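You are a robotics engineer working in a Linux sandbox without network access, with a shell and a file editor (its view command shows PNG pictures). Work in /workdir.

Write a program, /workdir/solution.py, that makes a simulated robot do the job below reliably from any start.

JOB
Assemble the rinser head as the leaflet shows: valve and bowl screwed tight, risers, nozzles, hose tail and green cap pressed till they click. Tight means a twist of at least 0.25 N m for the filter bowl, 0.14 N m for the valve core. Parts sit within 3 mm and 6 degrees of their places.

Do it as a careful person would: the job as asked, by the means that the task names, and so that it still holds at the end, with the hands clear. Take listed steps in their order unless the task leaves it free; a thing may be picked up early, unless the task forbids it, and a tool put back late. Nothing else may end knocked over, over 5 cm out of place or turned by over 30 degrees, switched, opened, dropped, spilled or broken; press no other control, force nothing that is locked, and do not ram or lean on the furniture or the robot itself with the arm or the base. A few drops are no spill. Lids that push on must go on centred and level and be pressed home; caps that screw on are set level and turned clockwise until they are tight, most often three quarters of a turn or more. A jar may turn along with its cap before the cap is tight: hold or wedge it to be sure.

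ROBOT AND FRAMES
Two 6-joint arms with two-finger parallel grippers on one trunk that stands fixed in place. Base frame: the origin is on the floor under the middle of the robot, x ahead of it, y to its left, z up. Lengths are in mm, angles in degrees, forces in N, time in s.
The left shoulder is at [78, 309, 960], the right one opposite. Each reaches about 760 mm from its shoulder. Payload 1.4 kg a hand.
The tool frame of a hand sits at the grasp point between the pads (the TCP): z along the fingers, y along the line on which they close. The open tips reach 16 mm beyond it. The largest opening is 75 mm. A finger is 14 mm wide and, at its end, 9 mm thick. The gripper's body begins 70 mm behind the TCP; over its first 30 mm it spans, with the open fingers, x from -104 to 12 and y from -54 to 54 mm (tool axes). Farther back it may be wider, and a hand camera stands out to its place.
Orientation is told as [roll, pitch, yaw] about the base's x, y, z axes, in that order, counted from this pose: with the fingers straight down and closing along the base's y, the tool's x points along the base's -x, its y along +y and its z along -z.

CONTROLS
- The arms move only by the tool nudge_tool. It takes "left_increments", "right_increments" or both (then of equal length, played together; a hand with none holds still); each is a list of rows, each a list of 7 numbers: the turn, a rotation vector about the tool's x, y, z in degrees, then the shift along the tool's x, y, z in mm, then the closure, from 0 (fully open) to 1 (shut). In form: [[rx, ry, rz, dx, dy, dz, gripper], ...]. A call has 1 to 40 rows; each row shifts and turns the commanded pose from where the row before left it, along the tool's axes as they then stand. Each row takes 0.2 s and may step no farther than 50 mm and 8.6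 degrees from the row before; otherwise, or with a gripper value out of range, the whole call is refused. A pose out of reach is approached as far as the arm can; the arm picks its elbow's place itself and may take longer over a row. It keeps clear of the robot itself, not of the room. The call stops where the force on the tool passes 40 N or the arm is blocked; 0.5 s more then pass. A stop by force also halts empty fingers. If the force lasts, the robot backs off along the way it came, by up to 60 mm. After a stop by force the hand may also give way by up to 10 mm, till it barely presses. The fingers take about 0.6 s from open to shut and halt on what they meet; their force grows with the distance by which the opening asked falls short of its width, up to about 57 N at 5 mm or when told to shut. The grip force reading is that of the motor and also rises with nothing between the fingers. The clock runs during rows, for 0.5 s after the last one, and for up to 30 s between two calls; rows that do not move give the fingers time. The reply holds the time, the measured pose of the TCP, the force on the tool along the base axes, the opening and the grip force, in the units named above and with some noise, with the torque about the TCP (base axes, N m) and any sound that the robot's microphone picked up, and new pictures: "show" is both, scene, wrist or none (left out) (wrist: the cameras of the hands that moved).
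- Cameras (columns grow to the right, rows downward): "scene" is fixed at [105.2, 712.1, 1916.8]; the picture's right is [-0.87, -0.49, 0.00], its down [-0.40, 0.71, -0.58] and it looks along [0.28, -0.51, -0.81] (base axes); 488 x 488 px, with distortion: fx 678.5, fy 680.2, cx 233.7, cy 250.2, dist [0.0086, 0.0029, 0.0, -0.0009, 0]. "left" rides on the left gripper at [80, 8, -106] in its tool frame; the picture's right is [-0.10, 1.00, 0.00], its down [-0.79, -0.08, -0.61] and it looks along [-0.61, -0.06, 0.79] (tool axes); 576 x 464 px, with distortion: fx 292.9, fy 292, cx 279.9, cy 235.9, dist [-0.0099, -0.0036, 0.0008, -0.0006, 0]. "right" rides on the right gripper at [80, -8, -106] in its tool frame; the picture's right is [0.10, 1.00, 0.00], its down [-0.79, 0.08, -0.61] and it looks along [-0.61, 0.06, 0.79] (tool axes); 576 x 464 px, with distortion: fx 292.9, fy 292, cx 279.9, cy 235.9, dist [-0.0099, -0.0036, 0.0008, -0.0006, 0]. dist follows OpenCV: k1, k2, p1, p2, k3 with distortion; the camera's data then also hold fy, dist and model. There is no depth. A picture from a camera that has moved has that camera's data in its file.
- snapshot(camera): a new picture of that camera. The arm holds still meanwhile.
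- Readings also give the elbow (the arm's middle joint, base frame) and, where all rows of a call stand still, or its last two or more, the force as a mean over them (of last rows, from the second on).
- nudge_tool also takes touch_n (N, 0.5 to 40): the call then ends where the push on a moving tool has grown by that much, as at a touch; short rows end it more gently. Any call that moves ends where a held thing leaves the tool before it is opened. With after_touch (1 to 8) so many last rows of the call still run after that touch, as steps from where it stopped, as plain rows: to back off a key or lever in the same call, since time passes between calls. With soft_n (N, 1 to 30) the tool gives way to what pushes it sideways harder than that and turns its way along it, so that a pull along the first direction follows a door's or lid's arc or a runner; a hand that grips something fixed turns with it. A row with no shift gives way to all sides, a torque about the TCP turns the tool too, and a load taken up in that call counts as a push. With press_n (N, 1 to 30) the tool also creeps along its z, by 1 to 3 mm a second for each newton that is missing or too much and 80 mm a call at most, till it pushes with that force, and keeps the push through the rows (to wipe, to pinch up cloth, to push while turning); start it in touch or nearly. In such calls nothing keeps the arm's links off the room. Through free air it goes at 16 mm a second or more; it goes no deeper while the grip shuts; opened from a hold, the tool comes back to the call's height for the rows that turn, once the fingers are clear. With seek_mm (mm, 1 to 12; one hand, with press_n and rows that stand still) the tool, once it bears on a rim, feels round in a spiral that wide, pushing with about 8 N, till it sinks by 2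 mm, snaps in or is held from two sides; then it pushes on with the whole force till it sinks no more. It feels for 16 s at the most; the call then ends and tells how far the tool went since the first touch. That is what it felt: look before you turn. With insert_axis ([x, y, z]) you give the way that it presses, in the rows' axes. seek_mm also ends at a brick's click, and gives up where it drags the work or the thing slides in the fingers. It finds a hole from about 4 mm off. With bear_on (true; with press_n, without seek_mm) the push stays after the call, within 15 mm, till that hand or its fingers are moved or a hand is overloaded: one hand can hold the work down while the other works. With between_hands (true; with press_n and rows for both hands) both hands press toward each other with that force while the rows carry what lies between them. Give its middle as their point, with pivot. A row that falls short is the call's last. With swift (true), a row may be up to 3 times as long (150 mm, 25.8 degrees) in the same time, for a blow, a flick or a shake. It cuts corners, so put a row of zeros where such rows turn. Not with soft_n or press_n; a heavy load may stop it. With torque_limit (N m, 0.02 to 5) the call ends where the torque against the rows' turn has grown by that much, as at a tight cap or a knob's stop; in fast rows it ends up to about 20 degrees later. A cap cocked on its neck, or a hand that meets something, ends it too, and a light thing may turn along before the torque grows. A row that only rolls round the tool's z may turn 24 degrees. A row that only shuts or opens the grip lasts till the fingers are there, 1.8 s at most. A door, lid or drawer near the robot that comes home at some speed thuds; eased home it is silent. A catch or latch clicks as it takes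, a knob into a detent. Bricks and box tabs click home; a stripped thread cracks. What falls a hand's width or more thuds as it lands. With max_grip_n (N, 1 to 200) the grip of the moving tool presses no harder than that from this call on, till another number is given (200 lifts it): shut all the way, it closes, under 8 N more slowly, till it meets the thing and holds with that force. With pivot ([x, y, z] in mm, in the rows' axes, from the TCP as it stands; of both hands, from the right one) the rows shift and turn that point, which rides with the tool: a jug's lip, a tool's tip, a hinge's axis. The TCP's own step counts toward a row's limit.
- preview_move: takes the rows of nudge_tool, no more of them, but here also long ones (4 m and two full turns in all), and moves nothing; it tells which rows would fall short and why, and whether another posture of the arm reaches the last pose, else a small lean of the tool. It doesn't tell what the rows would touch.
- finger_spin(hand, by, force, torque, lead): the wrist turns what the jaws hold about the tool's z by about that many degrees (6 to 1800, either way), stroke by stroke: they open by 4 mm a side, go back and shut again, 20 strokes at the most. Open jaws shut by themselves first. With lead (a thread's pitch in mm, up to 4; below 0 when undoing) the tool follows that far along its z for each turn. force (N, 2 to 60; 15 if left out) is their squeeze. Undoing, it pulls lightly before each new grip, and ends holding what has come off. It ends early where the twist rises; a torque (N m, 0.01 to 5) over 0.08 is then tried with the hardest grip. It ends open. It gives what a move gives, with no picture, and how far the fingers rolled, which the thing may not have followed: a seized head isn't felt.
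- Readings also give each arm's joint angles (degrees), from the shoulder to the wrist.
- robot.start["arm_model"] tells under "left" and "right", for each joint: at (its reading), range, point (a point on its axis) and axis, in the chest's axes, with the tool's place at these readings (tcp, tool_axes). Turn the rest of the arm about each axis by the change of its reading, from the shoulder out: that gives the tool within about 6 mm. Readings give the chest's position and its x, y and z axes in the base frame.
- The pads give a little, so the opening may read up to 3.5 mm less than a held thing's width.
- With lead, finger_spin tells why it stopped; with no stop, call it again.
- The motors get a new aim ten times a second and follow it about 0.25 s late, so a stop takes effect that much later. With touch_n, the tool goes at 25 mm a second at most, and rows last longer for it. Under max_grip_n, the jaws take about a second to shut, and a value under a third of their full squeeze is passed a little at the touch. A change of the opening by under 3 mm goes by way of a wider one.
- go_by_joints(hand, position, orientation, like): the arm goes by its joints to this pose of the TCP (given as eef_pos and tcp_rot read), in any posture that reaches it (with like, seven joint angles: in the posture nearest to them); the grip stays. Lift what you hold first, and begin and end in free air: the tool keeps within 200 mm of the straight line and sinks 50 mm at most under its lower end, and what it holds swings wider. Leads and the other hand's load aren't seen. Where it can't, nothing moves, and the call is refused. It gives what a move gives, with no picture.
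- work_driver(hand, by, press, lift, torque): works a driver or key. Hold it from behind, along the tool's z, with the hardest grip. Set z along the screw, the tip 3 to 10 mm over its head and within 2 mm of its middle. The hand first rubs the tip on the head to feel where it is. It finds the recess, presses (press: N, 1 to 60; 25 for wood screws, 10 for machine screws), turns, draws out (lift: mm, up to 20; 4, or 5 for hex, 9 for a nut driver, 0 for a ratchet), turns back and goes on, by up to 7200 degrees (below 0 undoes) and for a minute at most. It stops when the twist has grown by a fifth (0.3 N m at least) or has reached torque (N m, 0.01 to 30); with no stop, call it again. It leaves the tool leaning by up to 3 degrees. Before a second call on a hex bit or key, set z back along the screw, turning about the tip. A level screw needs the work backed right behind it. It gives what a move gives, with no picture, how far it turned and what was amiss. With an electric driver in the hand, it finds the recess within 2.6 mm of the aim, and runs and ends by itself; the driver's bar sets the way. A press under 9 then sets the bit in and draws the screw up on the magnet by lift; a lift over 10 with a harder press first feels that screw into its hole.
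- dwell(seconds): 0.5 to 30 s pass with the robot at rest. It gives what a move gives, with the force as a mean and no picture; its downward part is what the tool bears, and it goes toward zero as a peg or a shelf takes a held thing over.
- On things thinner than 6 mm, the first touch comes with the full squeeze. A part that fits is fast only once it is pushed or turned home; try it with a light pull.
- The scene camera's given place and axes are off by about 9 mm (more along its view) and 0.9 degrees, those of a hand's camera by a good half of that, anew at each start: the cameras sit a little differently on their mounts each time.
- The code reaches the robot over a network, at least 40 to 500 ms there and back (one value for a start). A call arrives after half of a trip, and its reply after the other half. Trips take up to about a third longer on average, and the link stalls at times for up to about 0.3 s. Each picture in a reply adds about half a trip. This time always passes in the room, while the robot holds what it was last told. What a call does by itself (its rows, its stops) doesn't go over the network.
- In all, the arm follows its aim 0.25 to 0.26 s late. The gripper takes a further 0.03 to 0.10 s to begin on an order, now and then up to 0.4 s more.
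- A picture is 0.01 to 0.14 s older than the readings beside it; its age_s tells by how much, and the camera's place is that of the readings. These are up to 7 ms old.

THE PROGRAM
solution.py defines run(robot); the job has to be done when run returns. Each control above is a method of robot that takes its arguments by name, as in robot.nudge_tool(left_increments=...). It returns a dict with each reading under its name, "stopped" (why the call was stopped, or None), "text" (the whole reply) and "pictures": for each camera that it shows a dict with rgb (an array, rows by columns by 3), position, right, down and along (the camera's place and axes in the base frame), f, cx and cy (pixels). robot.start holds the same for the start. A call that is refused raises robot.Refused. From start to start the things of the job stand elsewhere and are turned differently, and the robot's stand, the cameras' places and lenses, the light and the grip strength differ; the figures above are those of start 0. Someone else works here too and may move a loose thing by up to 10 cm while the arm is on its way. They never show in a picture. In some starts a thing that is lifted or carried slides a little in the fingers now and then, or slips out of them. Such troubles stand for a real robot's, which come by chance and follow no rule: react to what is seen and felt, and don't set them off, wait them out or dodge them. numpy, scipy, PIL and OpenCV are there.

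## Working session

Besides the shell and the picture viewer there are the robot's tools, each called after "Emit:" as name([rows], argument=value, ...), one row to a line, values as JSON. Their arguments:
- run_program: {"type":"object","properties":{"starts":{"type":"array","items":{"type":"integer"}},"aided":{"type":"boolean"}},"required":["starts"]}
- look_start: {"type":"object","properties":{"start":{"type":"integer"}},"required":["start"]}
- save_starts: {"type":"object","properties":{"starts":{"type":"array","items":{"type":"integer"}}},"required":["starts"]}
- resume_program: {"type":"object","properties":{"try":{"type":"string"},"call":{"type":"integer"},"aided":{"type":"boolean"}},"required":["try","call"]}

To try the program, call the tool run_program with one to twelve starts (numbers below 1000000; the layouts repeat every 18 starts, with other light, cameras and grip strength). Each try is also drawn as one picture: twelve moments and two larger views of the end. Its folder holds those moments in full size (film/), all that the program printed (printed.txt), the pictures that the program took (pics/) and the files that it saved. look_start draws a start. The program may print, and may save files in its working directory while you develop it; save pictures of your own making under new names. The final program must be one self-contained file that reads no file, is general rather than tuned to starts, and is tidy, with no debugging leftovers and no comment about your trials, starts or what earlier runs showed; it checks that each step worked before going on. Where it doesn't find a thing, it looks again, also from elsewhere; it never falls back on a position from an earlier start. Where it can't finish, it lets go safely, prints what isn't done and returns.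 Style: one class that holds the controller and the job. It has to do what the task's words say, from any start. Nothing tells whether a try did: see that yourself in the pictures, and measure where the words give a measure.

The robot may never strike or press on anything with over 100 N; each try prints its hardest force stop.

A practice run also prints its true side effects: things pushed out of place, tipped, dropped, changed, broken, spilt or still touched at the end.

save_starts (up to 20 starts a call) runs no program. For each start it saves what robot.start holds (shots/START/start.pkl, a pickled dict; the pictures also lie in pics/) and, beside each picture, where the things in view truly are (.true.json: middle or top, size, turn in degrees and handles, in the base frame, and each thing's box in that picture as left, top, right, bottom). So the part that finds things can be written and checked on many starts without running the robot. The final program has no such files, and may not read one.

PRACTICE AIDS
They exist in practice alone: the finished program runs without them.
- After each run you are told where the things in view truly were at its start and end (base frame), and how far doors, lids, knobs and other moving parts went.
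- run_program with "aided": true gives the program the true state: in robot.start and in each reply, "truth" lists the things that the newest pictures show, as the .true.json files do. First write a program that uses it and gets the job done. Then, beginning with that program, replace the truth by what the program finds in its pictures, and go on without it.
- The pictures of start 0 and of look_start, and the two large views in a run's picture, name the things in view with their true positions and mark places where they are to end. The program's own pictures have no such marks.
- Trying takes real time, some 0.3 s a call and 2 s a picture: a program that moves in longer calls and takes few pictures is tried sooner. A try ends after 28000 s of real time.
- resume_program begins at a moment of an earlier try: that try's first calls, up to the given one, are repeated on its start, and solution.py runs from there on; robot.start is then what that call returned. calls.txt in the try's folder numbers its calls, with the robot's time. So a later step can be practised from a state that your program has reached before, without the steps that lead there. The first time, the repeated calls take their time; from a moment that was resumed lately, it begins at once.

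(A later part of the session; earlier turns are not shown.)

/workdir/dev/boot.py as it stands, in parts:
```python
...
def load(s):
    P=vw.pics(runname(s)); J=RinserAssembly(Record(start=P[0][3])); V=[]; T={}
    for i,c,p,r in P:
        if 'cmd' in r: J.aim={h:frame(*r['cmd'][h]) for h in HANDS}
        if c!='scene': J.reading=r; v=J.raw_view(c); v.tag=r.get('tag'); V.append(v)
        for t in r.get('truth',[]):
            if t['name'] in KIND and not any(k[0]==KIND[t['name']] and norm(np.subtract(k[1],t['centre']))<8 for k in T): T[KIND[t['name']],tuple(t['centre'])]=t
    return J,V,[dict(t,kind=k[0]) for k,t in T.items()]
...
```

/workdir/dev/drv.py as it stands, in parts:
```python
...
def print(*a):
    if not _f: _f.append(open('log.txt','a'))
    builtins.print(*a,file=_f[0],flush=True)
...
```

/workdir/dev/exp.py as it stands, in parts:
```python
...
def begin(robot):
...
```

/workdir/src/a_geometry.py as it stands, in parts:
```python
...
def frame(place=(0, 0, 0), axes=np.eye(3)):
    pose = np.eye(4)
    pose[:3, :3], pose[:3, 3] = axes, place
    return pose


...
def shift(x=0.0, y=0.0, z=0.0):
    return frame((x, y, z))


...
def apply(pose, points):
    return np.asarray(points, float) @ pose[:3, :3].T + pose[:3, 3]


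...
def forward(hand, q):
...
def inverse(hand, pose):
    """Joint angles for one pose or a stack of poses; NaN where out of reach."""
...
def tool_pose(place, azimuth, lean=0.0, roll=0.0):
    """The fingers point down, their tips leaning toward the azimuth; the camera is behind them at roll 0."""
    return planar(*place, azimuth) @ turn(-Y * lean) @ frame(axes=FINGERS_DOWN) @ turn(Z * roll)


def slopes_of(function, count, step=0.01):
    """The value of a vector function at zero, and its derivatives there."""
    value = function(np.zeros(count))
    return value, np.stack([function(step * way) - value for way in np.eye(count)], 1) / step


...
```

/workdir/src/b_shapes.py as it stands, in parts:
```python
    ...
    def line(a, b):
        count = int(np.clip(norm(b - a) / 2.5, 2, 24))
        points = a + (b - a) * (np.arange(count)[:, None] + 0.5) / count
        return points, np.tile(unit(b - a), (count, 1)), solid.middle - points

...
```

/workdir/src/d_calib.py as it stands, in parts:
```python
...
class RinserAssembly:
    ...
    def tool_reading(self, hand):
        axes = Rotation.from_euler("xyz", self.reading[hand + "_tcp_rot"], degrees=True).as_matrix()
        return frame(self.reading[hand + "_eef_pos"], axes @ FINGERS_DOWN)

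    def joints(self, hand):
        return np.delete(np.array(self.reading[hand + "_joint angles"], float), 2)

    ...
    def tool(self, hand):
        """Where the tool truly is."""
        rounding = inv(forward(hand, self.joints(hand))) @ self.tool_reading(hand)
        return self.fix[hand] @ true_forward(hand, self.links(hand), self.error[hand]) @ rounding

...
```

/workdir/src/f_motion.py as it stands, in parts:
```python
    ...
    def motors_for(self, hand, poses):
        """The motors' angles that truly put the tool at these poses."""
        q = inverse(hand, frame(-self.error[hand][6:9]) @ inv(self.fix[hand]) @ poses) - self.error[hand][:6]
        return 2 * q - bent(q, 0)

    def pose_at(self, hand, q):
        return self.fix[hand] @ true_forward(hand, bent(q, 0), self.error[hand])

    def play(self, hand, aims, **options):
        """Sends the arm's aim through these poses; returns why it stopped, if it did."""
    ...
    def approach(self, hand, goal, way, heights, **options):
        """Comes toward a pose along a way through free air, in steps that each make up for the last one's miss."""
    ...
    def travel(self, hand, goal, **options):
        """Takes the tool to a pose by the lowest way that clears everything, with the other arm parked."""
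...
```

```bash
cd /workdir; cut -c1-190 $(ls -d runs/* | tail -1)/log.txt
```

```text
RESTORED /workdir/cache/ck/013_start13_59_5212.npy 5.750652136931945
right [ 0.  0. 49.] 0.0
  bearings True [ 0.1 -0.8 -0.4]
clicks 1
[67] 174.0 ramp<experiment r3  F=[0.2, 0.1, -0.5] g=14.9/51.4 heard: pop
up 2 moved [-0.5 -0.9  0.2] [-0.1  0.2 -0.1] F [0.2, 0.1, -0.5] T [0.01, -0.04, 0.03] ([424.0, -101.0, 782.0], 0) clicks 0
down 2 moved [ 0.5 -0.2  0.2] [ 0.1 -0.1 -0. ] F [1.6, 0.5, 2.0] T [0.01, 0.01, 0.03] ([424.0, -100.0, 783.0], 0) clicks 0
down 4 moved [0.7 0.  0.4] [-0.  -0.1 -0. ] F [-0.8, 0.1, 2.4] T [0.0, 0.01, 0.01] ([424.0, -100.0, 783.0], 0) clicks 0
down 6 moved [ 1.   0.2 -0. ] [ 0.  -0.2 -0. ] F [0.9, -1.0, 3.5] T [0.0, 0.0, -0.01] ([424.0, -100.0, 783.0], 0) clicks 0
[72] 182.3 ramp<experiment r3  F=[0.6, 1.2, 6.5] g=14.9/50.9 heard: snap
down 8 moved [ 1.1 -0.3 -1. ] [ 0.  -0.2 -0. ] F [0.6, 1.2, 6.5] T [-0.21, -0.03, -0.03] ([424.0, -101.0, 782.0], 0) clicks 1
side 1.0 moved [ 0.7  0.8 -0.3] [-0.  -0.1  0. ] F [-2.4, -0.8, 0.3] T [-0.1, -0.01, 0.01] ([424.0, -101.0, 782.0], 0) clicks 1
side 2.0 moved [ 1.   0.9 -0.3] [ 0.  -0.2  0.1] F [-2.9, 0.5, -0.5] T [-0.1, 0.07, -0.01] ([424.0, -101.0, 782.0], 0) clicks 1
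side 3.0 moved [ 0.8  1.3 -0.2] [-0.1 -0.3  0.1] F [-1.9, 0.6, -0.3] T [-0.08, 0.13, 0.03] ([424.0, -101.0, 782.0], 0) clicks 1
side 4.0 moved [ 1.   1.5 -0.3] [-0.  -0.4  0.1] F [-2.3, -0.3, 0.2] T [0.01, 0.17, -0.08] ([424.0, -101.0, 782.0], 0) clicks 1
side 5.0 moved [ 1.5  1.8 -0.4] [-0.  -0.4  0.1] F [-3.0, -1.7, -0.5] T [-0.01, 0.21, 0.01] ([424.0, -101.0, 782.0], 0) clicks 1
side 6.0 moved [ 1.8  1.9 -0.4] [ 0.  -0.5  0. ] F [-3.4, 0.0, -1.1] T [-0.06, 0.27, -0.04] ([424.0, -100.0, 782.0], 0) clicks 1
side 7.0 moved [ 2.1  1.9 -0.3] [ 0.1 -0.6  0. ] F [-4.0, 1.4, 0.6] T [-0.01, 0.27, -0.02] ([424.0, -100.0, 782.0], 0) clicks 1
side 8.0 moved [ 2.6  2.2 -0.4] [ 0.1 -0.7  0. ] F [-5.6, -0.2, 0.2] T [-0.04, 0.26, -0.05] ([424.0, -100.0, 782.0], 0) clicks 1
side 9.0 moved [ 3.9  2.6 -0.3] [ 0.2 -1.   0. ] F [-7.4, -0.8, -0.8] T [0.01, 0.31, 0.0] ([425.0, -100.0, 782.0], 0) clicks 1
side 10.0 moved [ 7.4  4.1 -0.3] [ 0.6 -1.8  0. ] F [-6.9, 0.1, -0.6] T [0.14, 0.26, -0.01] ([429.0, -99.0, 782.0], 0) clicks 1
side 11.0 moved [10.6  4.9 -0.2] [ 0.9 -2.5  0. ] F [-7.8, -0.7, 0.7] T [0.08, 0.33, -0.02] ([431.0, -98.0, 782.0], 0) clicks 1
side 12.0 moved [17.3  6.9 -0.1] [ 1.4 -4.  -0.1] F [-7.1, 0.4, 2.9] T [0.15, 0.46, -0.02] ([438.0, -96.0, 782.0], 0) clicks 1
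side 13.0 moved [25.1  9.4  0.1] [ 2.1 -5.7 -0.3] F [-6.5, 0.4, -0.6] T [0.23, 0.39, -0.03] ([446.0, -94.0, 782.0], 0) clicks 1
side 14.0 moved [37.  11.8  0.4] [ 3.2 -8.4 -0.5] F [-4.7, 0.2, 1.2] T [0.24, 0.54, -0.06] ([458.0, -91.0, 782.0], 0) clicks 1
side 15.0 moved [54.8 14.4  0.7] [  4.4 -12.   -1.1] F [-6.4, -1.5, -3.5] T [0.33, 0.61, -0.06] ([476.0, -88.0, 782.0], 0) clicks 1
[89] 211.6 ramp<experiment r5  F=[6.4, 1.6, -0.9] g=14.9/51.5 heard: pop
down 2 moved [ 3.1  1.9 -0.4] [ 0.2 -0.8 -0.1] F [1.0, 1.0, 0.6] T [0.0, -0.02, 0.01] ([476.0, -88.0, 787.0], 1) clicks 0
down 5 moved [ 3.   1.7 -0.3] [ 0.3 -0.8 -0.1] F [0.0, -0.4, 0.4] T [0.02, 0.03, 0.04] ([476.0, -88.0, 787.0], 1) clicks 0
[92] 216.7 ramp<experiment r3  F=[1.5, 0.0, 3.8] g=14.9/50.5 heard: snap
down 8 moved [ 3.2  1.7 -5.3] [ 0.4 -0.8 -0.2] F [1.5, 0.0, 3.8] T [0.13, 0.29, 0.03] ([477.0, -88.0, 782.0], 1) clicks 1
torque 0.05 moved [ 0.2 -0.1 -0.1] [-0.  -0.1  0. ] F [1.8, 0.7, -0.6] T [0.08, 0.25, -0.02] ([477.0, -88.0, 782.0], 1) clicks 1
torque 0.125 moved [ 0.1 -0.  -0.1] [ 0.1 -0.1  0. ] F [1.9, 1.3, -0.8] T [0.06, 0.24, 0.02] ([477.0, -88.0, 782.0], 1) clicks 1
torque 0.2 moved [ 0.1  0.4 -0. ] [ 0.2 -0.   0.1] F [2.6, 0.1, -1.1] T [0.06, 0.25, 0.0] ([477.0, -88.0, 782.0], 1) clicks 1
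torque 0.27499999999999997 moved [ 0.3 -0.1  0. ] [ 0.3  0.  -0. ] F [2.2, -0.2, -1.5] T [-0.08, 0.19, -0.03] ([477.0, -88.0, 782.0], 1) clicks 1
torque 0.35 moved [ 0.1  0.7 -0.1] [0.3 0.  0. ] F [1.1, -0.4, -1.5] T [-0.08, 0.07, 0.0] ([477.0, -88.0, 782.0], 1) clicks 1
torque 0.425 moved [0.3 0.1 0. ] [ 0.6  0.2 -0.1] F [0.6, -2.6, -1.9] T [-0.08, 0.2, -0.01] ([477.0, -88.0, 782.0], 0) clicks 1
torque 0.49999999999999994 moved [ 0.4  0.3 -0.1] [ 0.7  0.3 -0.1] F [-1.5, -1.9, -2.0] T [-0.09, 0.14, 0.0] ([477.0, -88.0, 782.0], 0) clicks 1
torque 0.5750000000000001 moved [ 0.5  0.2 -0. ] [ 0.7  0.3 -0.1] F [0.2, -1.3, -2.7] T [-0.06, 0.23, 0.0] ([477.0, -88.0, 782.0], 0) clicks 1
torque 0.65 moved [ 0.4  0.2 -0. ] [ 0.9  0.3 -0.1] F [-0.1, -0.7, -0.5] T [-0.16, 0.24, 0.01] ([477.0, -88.0, 782.0], 0) clicks 1
torque 0.725 moved [ 0.4  0.3 -0. ] [ 0.9  0.3 -0.1] F [1.1, -0.9, -1.8] T [-0.13, 0.23, -0.03] ([477.0, -88.0, 782.0], 0) clicks 1
down 2 moved [ 0.5 -0.7  0.4] [ 0.1 -0.   0. ] F [-0.5, -0.3, 0.1] T [-0.01, 0.23, 0.01] ([477.0, -88.0, 782.0], 0) clicks 1
down 5 moved [ 0.2 -0.   0.6] [ 0.1 -0.1  0.1] F [-0.9, 0.0, 2.2] T [0.04, 0.17, -0.02] ([477.0, -88.0, 782.0], 0) clicks 1
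down 8 moved [ 0.  -0.2  0.3] [ 0.  -0.   0.1] F [-0.3, -1.3, 5.9] T [0.02, 0.2, -0.01] ([477.0, -88.0, 782.0], 0) clicks 1
down 11 moved [ 0.1 -0.9  0.1] [ 0. -0.  0.] F [0.8, 0.3, 9.6] T [-0.05, 0.25, -0.02] ([477.0, -88.0, 782.0], 0) clicks 1
down 14 moved [-0.3 -0.4 -0.2] [-0.1  0.   0. ] F [0.8, -0.1, 13.9] T [-0.01, 0.19, 0.0] ([477.0, -88.0, 782.0], 0) clicks 1
down 17 moved [-0.6 -0.5 -0.4] [-0.2 -0.   0. ] F [0.2, 0.4, 14.6] T [0.04, 0.17, -0.06] ([477.0, -88.0, 782.0], 0) clicks 1
down 20 moved [-0.4 -1.4 -0.7] [-0.2  0.1 -0. ] F [-0.1, -0.7, 16.6] T [0.05, 0.19, 0.0] ([477.0, -88.0, 782.0], 0) clicks 1
down 23 moved [-0.7 -1.1 -1. ] [-0.4  0.1 -0. ] F [-1.7, -0.3, 20.9] T [0.07, 0.11, 0.02] ([477.0, -88.0, 782.0], 0) clicks 1
down 26 moved [-1.  -2.2 -1.6] [-0.4  0.1 -0.1] F [0.3, -0.5, 23.6] T [-0.01, 0.18, 0.02] ([477.0, -88.0, 782.0], 0) clicks 1
down 29 moved [-1.9 -1.9 -2.3] [-0.4  0.3 -0. ] F [-1.0, -1.6, 25.5] T [0.0, 0.21, 0.03] ([477.0, -88.0, 782.0], 0) clicks 1
spin 0.1 moved [ 0.  -0.1 -0. ] [-0.   0.   0.1] F [0.9, -0.2, -0.3] T [-0.09, 0.23, -0.03] ([477.0, -88.0, 782.0], 0) clicks 1
spin 0.30000000000000004 moved [-0.1  0.4  0.1] [0.  0.  0.7] F [-0.1, 0.3, -0.2] T [-0.09, 0.31, -0.08] ([477.0, -88.0, 782.0], 0) clicks 1
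spin 0.5000000000000001 moved [-0.5  0.7  0.1] [-0.   0.   1.9] F [0.1, -0.8, -2.6] T [-0.01, 0.29, -0.07] ([477.0, -88.0, 782.0], 0) clicks 1
spin 0.7000000000000001 moved [-0.5  0.6  0.1] [-0.1 -0.1  3.3] F [0.5, -0.3, -1.7] T [0.03, 0.31, -0.07] ([477.0, -88.0, 782.0], 0) clicks 1
spin 0.9000000000000001 moved [-0.6  0.9  0.1] [-0.2 -0.1  4.4] F [1.1, -0.7, -1.1] T [0.07, 0.31, -0.09] ([477.0, -88.0, 782.0], 0) clicks 1
spin 1.1000000000000003 moved [-0.7  1.   0. ] [-0.1  0.   5.8] F [0.2, 0.6, -1.7] T [0.01, 0.35, -0.09] ([477.0, -88.0, 782.0], 0) clicks 1
cpu 5 rss 214
```

```bash
cd /workdir
cat > dev/exp_now.py <<'EOF'
def experiment(robot):
    s=begin(robot); hand='right'; D=[]
    for P in (tool_pose((480,-250,900),10,0),tool_pose((600,-330,880),-20,30,20)):
        s.travel(hand,P); q0=s.motors_for(hand,P)
        for d in np.r_[np.arange(0,1.61,.1),np.arange(1.5,-1.61,-.1),np.arange(-1.4,1.5,.4),np.arange(1.0,-1.5,-.4)]:
            s.play(hand,[forward(hand,q0+d)]*2)
            D.append((q0,d,inverse(hand,s.tool_reading(hand))-q0,s.joints(hand)-q0))
    pickle.dump(D,open('/workdir/cache/fric.pkl','wb'))
EOF
```

```text
(no output)
```

Emit:
resume_program(try="013_start13", call=59)

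```text
start 13: the program ran to its end; ended at 332 s after 130 calls; force stops 0; side effects: none; picture: runs/015_start13/film.png
truly, at the start (base frame, mm): rinser manifold middle [474.0, -157.0, 760.0], turned -11.0 degrees; bowl seal middle [490.0, 190.0, 759.0], turned -90.0 degrees; filter cartridge middle [643.0, -63.0, 770.0], turned 131.0 degrees; spray bar middle [560.0, 232.0, 762.0], turned -90.0 degrees; filter bowl middle [643.0, 200.0, 772.0], turned -130.0 degrees; hose tail middle [480.0, 396.0, 763.0], turned -7.0 degrees; valve core middle [613.0, 78.0, 760.0], turned 152.0 degrees; valve cap middle [430.0, -12.0, 750.0], turned -77.0 degrees; riser pipe middle [599.0, 1.0, 770.0], turned -22.0 degrees; riser pipe middle [495.0, -7.0, 770.0], turned 119.0 degrees; spray nozzle middle [535.0, 109.0, 762.0], turned 90.0 degrees; spray nozzle middle [473.0, 303.0, 762.0], turned -72.0 degrees; spray nozzle middle [554.0, 367.0, 753.0], turned -127.0 degrees; spray nozzle middle [610.0, 301.0, 753.0], turned -16.0 degrees; rinser parts board middle [490.0, 190.0, 753.0], turned -90.0 degrees
truly, at the end (base frame, mm): rinser manifold middle [474.0, -157.0, 760.0], turned -11.0 degrees; bowl seal middle [490.0, 190.0, 759.0], turned -90.0 degrees; filter cartridge middle [643.0, -63.0, 770.0], turned 131.0 degrees; spray bar middle [560.0, 232.0, 762.0], turned -90.0 degrees; filter bowl middle [643.0, 200.0, 772.0], turned -130.0 degrees; hose tail middle [480.0, 396.0, 763.0], turned -7.0 degrees; valve core middle [613.0, 78.0, 760.0], turned 152.0 degrees; valve cap middle [430.0, -12.0, 750.0], turned -77.0 degrees; riser pipe middle [599.0, 1.0, 770.0], turned -22.0 degrees; spray nozzle middle [535.0, 109.0, 762.0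], turned 90.0 degrees; spray nozzle middle [473.0, 303.0, 762.0], turned -72.0 degrees; spray nozzle middle [554.0, 367.0, 753.0], turned -127.0 degrees; spray nozzle middle [610.0, 301.0, 753.0], turned -16.0 degrees; large printing plate middle [856.0, -425.0, 740.0], turned -90.0 degrees; plate cleaner bottle middle [970.0, -150.0, 858.0], turned -75.0 degrees; plate cleaner cap middle [970.0, -150.0, 971.0], turned -75.0 degrees
```

```bash
cd /workdir; cat dev/plot.py | head -12; python3 - <<'EOF'
import pickle,numpy as np,cv2
D=pickle.load(open('/workdir/cache/fric.pkl','rb')); n=len(D)//2
im=np.full((2*260,6*260,3),255,np.uint8)
for p in range(2):
  d=np.array([x[1] for x in D[p*n:(p+1)*n]]); q=np.array([(x[2]+x[3])/2 for x in D[p*n:(p+1)*n]])
  for j in range(6):
    o=np.array([j*260+130,p*260+130])
    for g in np.arange(-1.5,1.6,.5):
        cv2.line(im,tuple((o+[g*75,-120]).astype(int)),tuple((o+[g*75,120]).astype(int)),(225,225,225)); cv2.line(im,tuple((o+[-120,g*75]).astype(int)),tuple((o+[120,g*75]).astype(int)),(225,225,225))
    P=(o+np.c_[d,-q[:,j]]*75).astype(int)
    for i in range(1,n):
        c=(0,0,255) if i<48 else (255,0,0); cv2.line(im,tuple(P[i-1]),tuple(P[i]),c); cv2.circle(im,tuple(P[i]),2,c,-1)
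cv2.imwrite('/workdir/v/a.png',im)
EOF
```

```text
def plot(series,size=(300,220),label='',xr=None,yr=None):
    im=np.full((size[1],size[0],3),255,np.uint8); X_=np.concatenate([s[0] for s in series]); Y_=np.concatenate([s[1] for s in series])
    xr=xr or (X_.min(),X_.max()+1e-9); yr=yr or (Y_.min(),Y_.max()+1e-9)
    f=lambda x,y:(int(10+(x-xr[0])/(xr[1]-xr[0])*(size[0]-20)),int(size[1]-10-(y-yr[0])/(yr[1]-yr[0])*(size[1]-30)))
    cv2.line(im,f(xr[0],0),f(xr[1],0),(190,190,190)); cv2.line(im,f(0,yr[0]),f(0,yr[1]),(190,190,190))
    for s,c in zip(series,[(220,0,0),(0,0,220),(0,150,0),(200,120,0),(150,0,150),(0,150,150)]):
        P=[f(x,y) for x,y in zip(s[0],s[1])]
        if len(s)<3:
            for a,b in zip(P,P[1:]): cv2.line(im,a,b,c)
        for a in P: cv2.circle(im,a,2,c,-1)
    cv2.putText(im,f'{label} x{xr[0]:.1f}..{xr[1]:.1f} y{yr[0]:.1f}..{yr[1]:.1f}',(3,12),0,.4,(0,0,0)); return im
```

View /workdir/v/a.png

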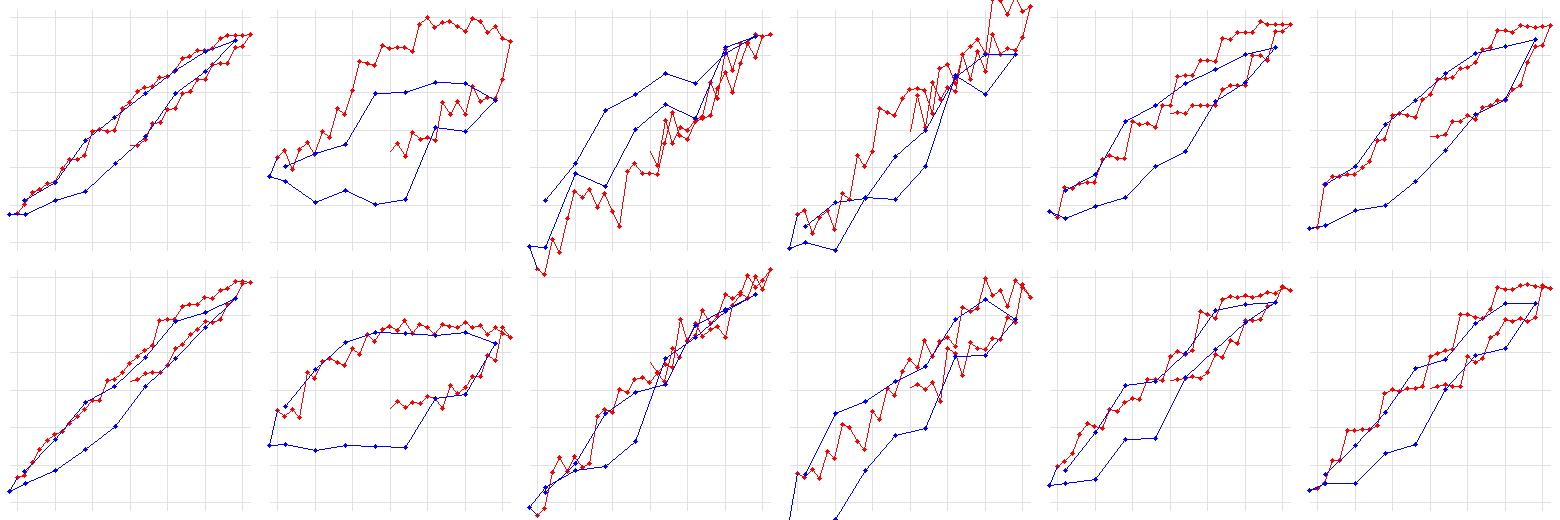

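```bash
cd /workdir; python3 - <<'EOF'
exec(open('/workdir/dev/boot.py').read())
D=pickle.load(open('/workdir/cache/fric.pkl','rb')); n=len(D)//2
for x in D[:34]: print('%.1f'%x[1],x[2].round(2),x[3].round(2),forward('right',x[0]+x[2])[:3,3].round(1))
E=np.array([x[2]-x[3] for x in D]); print(E[:n].mean(0),E[:n].std(0),E[n:].mean(0),E[n:].std(0))
EOF
grep -n "joint\|tcp_rot" -m6 start0/*.txt 2>/dev/null | head
```

```text
0.0 [-0.2  -0.19 -0.48  0.05  0.23 -0.08] [-0.21 -0.37 -0.1  -0.08  0.21 -0.1 ] [ 481.4 -254.1  904.7]
0.1 [-0.19 -0.09 -0.64  0.51  0.24 -0.07] [-0.21 -0.27 -0.3   0.42  0.21 -0.1 ] [ 480.  -254.2  905. ]
0.2 [-0.15 -0.33  0.06  0.04  0.24 -0.03] [-0.11 -0.37  0.2   0.02  0.21 -0.1 ] [ 479.5 -253.9  903.8]
0.3 [ 0.1   0.01 -0.27  0.64  0.35  0.11] [ 0.09 -0.07 -0.1   0.62  0.31  0.1 ] [ 477.8 -252.5  903.2]
0.4 [ 0.12 -0.08 -0.04  0.4   0.34  0.13] [ 0.09 -0.17  0.1   0.42  0.31  0.1 ] [ 478.  -252.3  902.8]
0.5 [ 0.27 -0.02 -0.13  0.62  0.34  0.19] [ 0.29 -0.17  0.1   0.52  0.31  0.2 ] [ 477.2 -251.2  902.9]
0.6 [ 0.28 -0.11  0.08  0.5   0.34  0.19] [ 0.29 -0.17  0.2   0.52  0.31  0.1 ] [ 477.  -251.2  902.7]
0.7 [ 0.49  0.52 -0.05  1.09  0.57  0.31] [0.49 0.23 0.4  0.92 0.51 0.3 ] [ 474.3 -250.5  899.4]
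0.8 [0.53 0.28 0.46 0.72 0.56 0.35] [0.49 0.13 0.8  0.62 0.61 0.3 ] [ 474.1 -250.2  899. ]
0.9 [0.66 0.44 0.34 1.08 0.57 0.38] [0.69 0.33 0.5  1.02 0.61 0.4 ] [ 472.8 -249.4  898.7]
1.0 [0.66 0.29 0.94 0.83 0.57 0.38] [0.69 0.13 1.2  0.72 0.61 0.4 ] [ 471.7 -249.5  897.5]
1.1 [0.87 0.63 0.68 1.34 0.96 0.59] [0.89 0.53 0.9  1.22 1.01 0.5 ] [ 470.2 -249.2  896.6]
1.2 [0.88 0.43 1.12 1.   0.96 0.6 ] [0.89 0.33 1.2  1.02 1.01 0.6 ] [ 470.1 -249.1  896.2]
1.3 [0.88 0.45 1.14 1.06 0.93 0.9 ] [0.89 0.43 1.2  1.12 0.91 0.9 ] [ 469.7 -248.8  896.1]
1.4 [1.11 0.51 1.15 1.09 1.3  1.13] [1.09 0.33 1.4  1.02 1.31 1.1 ] [ 469.4 -248.1  895.7]
1.5 [1.14 0.72 1.18 1.24 1.31 1.16] [1.09 0.63 1.3  1.22 1.31 1.1 ] [ 468.4 -248.   894.3]
1.6 [1.27 1.23 1.15 1.66 1.39 1.39] [1.29 1.13 1.4  1.62 1.41 1.4 ] [ 466.1 -247.4  891.5]
1.5 [1.24 1.33 1.08 1.63 1.39 1.36] [1.29 1.13 1.4  1.52 1.41 1.4 ] [ 466.4 -247.6  891. ]
1.4 [1.22 1.44 0.84 1.87 1.39 1.34] [1.29 1.33 1.1  1.82 1.41 1.4 ] [ 466.3 -247.8  891.3]
1.3 [1.24 1.36 1.01 1.57 1.39 1.35] [1.29 1.23 1.3  1.52 1.41 1.4 ] [ 466.9 -247.6  890.9]
1.2 [1.26 1.56 0.66 1.83 1.49 1.38] [1.19 1.33 1.1  1.62 1.41 1.4 ] [ 467.  -247.7  891. ]
1.1 [1.09 1.54 0.41 1.79 1.29 1.31] [1.09 1.43 0.6  1.72 1.31 1.3 ] [ 468.2 -248.2  891.8]
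1.0 [1.05 1.41 0.62 1.12 1.28 1.36] [1.09 1.23 0.9  0.92 1.31 1.3 ] [ 470.3 -248.2  891.2]
0.9 [1.03 1.45 0.51 1.19 1.28 1.35] [1.09 1.33 0.6  1.22 1.31 1.3 ] [ 470.4 -248.3  891.4]
0.8 [ 0.98  1.57 -0.02  1.2   1.21  1.1 ] [0.99 1.33 0.4  1.02 1.21 1.1 ] [ 472.3 -248.4  892.2]
0.7 [ 0.93  1.55 -0.01  1.11  1.21  1.05] [0.99 1.33 0.3  0.92 1.21 1.1 ] [ 472.7 -248.8  892.2]
0.6 [ 0.78  1.5  -0.08  0.73  0.92  0.9 ] [0.79 1.23 0.3  0.52 0.91 0.9 ] [ 474.6 -248.9  892.3]
0.5 [ 0.74  1.57 -0.25  0.93  0.93  0.86] [0.69 1.43 0.   0.82 0.91 0.8 ] [ 474.4 -249.3  892.6]
0.4 [ 0.72  1.48 -0.14  0.81  0.93  0.84] [0.69 1.33 0.   0.82 0.91 0.8 ] [ 474.6 -249.4  892.7]
0.3 [0.57 1.08 0.17 0.21 0.73 0.69] [0.59 1.03 0.3  0.22 0.71 0.7 ] [ 476.4 -249.8  893.8]
0.2 [ 0.56  1.18 -0.27  0.55  0.73  0.68] [ 0.59  1.03 -0.1   0.52  0.71  0.7 ] [ 476.6 -249.9  894.9]
0.1 [ 0.54  1.17 -0.7   0.58  0.72  0.65] [ 0.49  1.03 -0.5   0.52  0.71  0.7 ] [ 478.1 -249.9  896.4]
-0.0 [ 0.34  1.16 -0.65  0.56  0.34  0.46] [ 0.39  1.03 -0.5   0.52  0.31  0.5 ] [ 478.1 -250.4  896.3]
-0.1 [ 0.29  1.22 -0.77  0.52  0.34  0.41] [ 0.29  1.03 -0.4   0.32  0.31  0.4 ] [ 478.7 -250.7  896.2]
[-0.    0.15 -0.25  0.1  -0.01  0.  ] [0.04 0.06 0.11 0.08 0.03 0.04] [-0.03  0.1  -0.19  0.08 -0.02 -0.02] [0.03 0.05 0.09 0.07 0.05 0.05]
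```

```bash
cd /workdir; cat > dev/exp_now.py <<'EOF'
def experiment(robot):
    s=begin(robot); rng=np.random.default_rng(1); tip=np.array([0,0,30.])
    for hand,P in (('right',tool_pose((430,-300,860),10,0)),('right',tool_pose((600,-330,860),-20,30,20)),('left',tool_pose((500,0,870),-40,30)),('right',tool_pose((520,-330,860),0,5,70))):
        s.travel(hand,shift(z=20)@P); s.approach(hand,P,Z,(10,0))
        foot=lambda:apply(s.tool(hand),tip)
        for mode in 'ABC':
            s.approach(hand,P,Z,(10,0)); q0=s.motors_for(hand,s.tool(hand)); f0=foot(); E=[]
            Jp=slopes_of(lambda c:apply(s.pose_at(hand,q0+c),tip),6)[1]
            if mode=='C':
                M=np.zeros((6,3)); M[2:5]=inv(Jp[:,2:5]); free=np.array([0,0,1,1,1,0])
            else:
                M=slopes_of(lambda c:s.motors_for(hand,frame(c)@s.pose_at(hand,q0)),3)[1]; free=np.ones(6)
            down=-M[:,2]; sense=np.where(down>=0,1,-1)*free
            if abs(down[4])<.03 and abs(down[0])<.03 and mode!='C': sense[4]=-sense[0]*np.sign(Jp[:,0]@Jp[:,4])
            lead=sense*JOINT_LAG*(mode!='A'); extra=sense*np.maximum(np.array([.5,.8,.8,.8,.9,.9])+2*JOINT_LAG*(mode=='A')-np.abs(down)*10,0)
            for k in range(9):
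                spot=np.r_[rng.uniform(-3,3,2),0]; q=q0+M@spot+USUAL_BIAS
                top=q-10*down-extra
                s.play(hand,[forward(hand,a) for a in [top-lead]*3+[q-7*down-extra/2+lead,q-4*down+lead,q-2.6*down+lead,q-1.3*down+lead,q+lead,q+lead]])
                E.append(foot()-f0-spot)
            E=np.array(E); log(hand,mode,down.round(2),'mean',E.mean(0).round(1),'std',E.std(0).round(2),'first',(E[0]-E[1:].mean(0)).round(1))
EOF
```

```text
(no output)
```

Emit:
resume_program(try="013_start13", call=59)

```text
start 13: the program ran to its end; ended at 521 s after 146 calls; force stops 0; side effects: none; picture: runs/016_start13/film.png
truly, at the start (base frame, mm): rinser manifold middle [474.0, -157.0, 760.0], turned -11.0 degrees; bowl seal middle [490.0, 190.0, 759.0], turned -90.0 degrees; filter cartridge middle [643.0, -63.0, 770.0], turned 131.0 degrees; spray bar middle [560.0, 232.0, 762.0], turned -90.0 degrees; filter bowl middle [643.0, 200.0, 772.0], turned -130.0 degrees; hose tail middle [480.0, 396.0, 763.0], turned -7.0 degrees; valve core middle [613.0, 78.0, 760.0], turned 152.0 degrees; valve cap middle [430.0, -12.0, 750.0], turned -77.0 degrees; riser pipe middle [599.0, 1.0, 770.0], turned -22.0 degrees; riser pipe middle [495.0, -7.0, 770.0], turned 119.0 degrees; spray nozzle middle [535.0, 109.0, 762.0], turned 90.0 degrees; spray nozzle middle [473.0, 303.0, 762.0], turned -72.0 degrees; spray nozzle middle [554.0, 367.0, 753.0], turned -127.0 degrees; spray nozzle middle [610.0, 301.0, 753.0], turned -16.0 degrees; rinser parts board middle [490.0, 190.0, 753.0], turned -90.0 degrees
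truly, at the end (base frame, mm): rinser manifold middle [474.0, -157.0, 760.0], turned -11.0 degrees; bowl seal middle [490.0, 190.0, 759.0], turned -90.0 degrees; filter cartridge middle [643.0, -63.0, 770.0], turned 131.0 degrees; spray bar middle [560.0, 232.0, 762.0], turned -90.0 degrees; filter bowl middle [643.0, 200.0, 772.0], turned -130.0 degrees; hose tail middle [480.0, 396.0, 763.0], turned -7.0 degrees; valve core middle [613.0, 78.0, 760.0], turned 152.0 degrees; valve cap middle [430.0, -12.0, 750.0], turned -77.0 degrees; riser pipe middle [599.0, 1.0, 770.0], turned -22.0 degrees; spray nozzle middle [535.0, 109.0, 762.0], turned 90.0 degrees; spray nozzle middle [473.0, 303.0, 762.0], turned -72.0 degrees; spray nozzle middle [554.0, 367.0, 753.0], turned -127.0 degrees; spray nozzle middle [610.0, 301.0, 753.0], turned -16.0 degrees; large printing plate middle [856.0, -425.0, 740.0], turned -90.0 degrees; rinser parts board middle [490.0, 190.0, 753.0], turned -90.0 degrees
```

```bash
cd /workdir; cut -c1-190 $(ls -d runs/* | tail -1)/log.txt
```

```text
RESTORED /workdir/cache/ck/013_start13_59_5212.npy 5.750652136931945
right A [-0.    0.06  0.13 -0.19 -0.   -0.  ] mean [ 4.1 -0.5  8.6] std [0.39 0.95 0.32] first [-0.1 -1.3 -0. ]
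right B [-0.    0.06  0.13 -0.19 -0.   -0.  ] mean [1.2 2.6 1.7] std [0.4  0.68 0.63] first [ 0.3 -1.3  0.1]
right C [-0.   -0.    0.23 -0.28 -0.   -0.  ] mean [0.7 3.1 1.5] std [0.41 0.34 0.63] first [ 0.3 -0.3 -0.7]
right A [-0.    0.04  0.15 -0.19 -0.   -0.  ] mean [ 3.4  2.5 13.6] std [0.59 0.68 1.28] first [-0.8 -0.2 -0.2]
right B [-0.    0.04  0.15 -0.19 -0.   -0.  ] mean [1.7 3.3 3.5] std [0.66 0.99 0.86] first [-1.1  0.8  1. ]
right C [-0.   -0.    0.25 -0.29  0.   -0.  ] mean [2.3 2.6 4.3] std [0.44 0.64 1.2 ] first [-0.  -0.9 -0.1]
left A [-0.    0.05  0.14 -0.19 -0.   -0.  ] mean [ 2.3  1.2 10.6] std [0.53 0.47 0.8 ] first [ 0.1 -0.4 -0.7]
left B [-0.    0.05  0.14 -0.19 -0.   -0.  ] mean [-0.2  2.5  0.6] std [0.49 0.54 0.69] first [ 0.7  0.5 -0.6]
left C [-0.   -0.    0.25 -0.31 -0.   -0.  ] mean [-1.5  1.1 -0.7] std [0.33 0.48 1.07] first [ 0.   0.2 -0.5]
right A [-0.    0.03  0.17 -0.2  -0.   -0.  ] mean [5.4 3.  9.9] std [0.43 0.52 0.94] first [-0.1 -0.7  1. ]
right B [-0.    0.03  0.17 -0.2  -0.   -0.  ] mean [3.3 4.8 1.3] std [0.45 0.6  0.56] first [ 0.4  0.2 -1. ]
right C [-0.   -0.    0.23 -0.25  0.   -0.  ] mean [3.3 3.9 3.8] std [0.45 0.62 0.69] first [ 0.8 -1.4  0.1]
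cpu 3 rss 110
```

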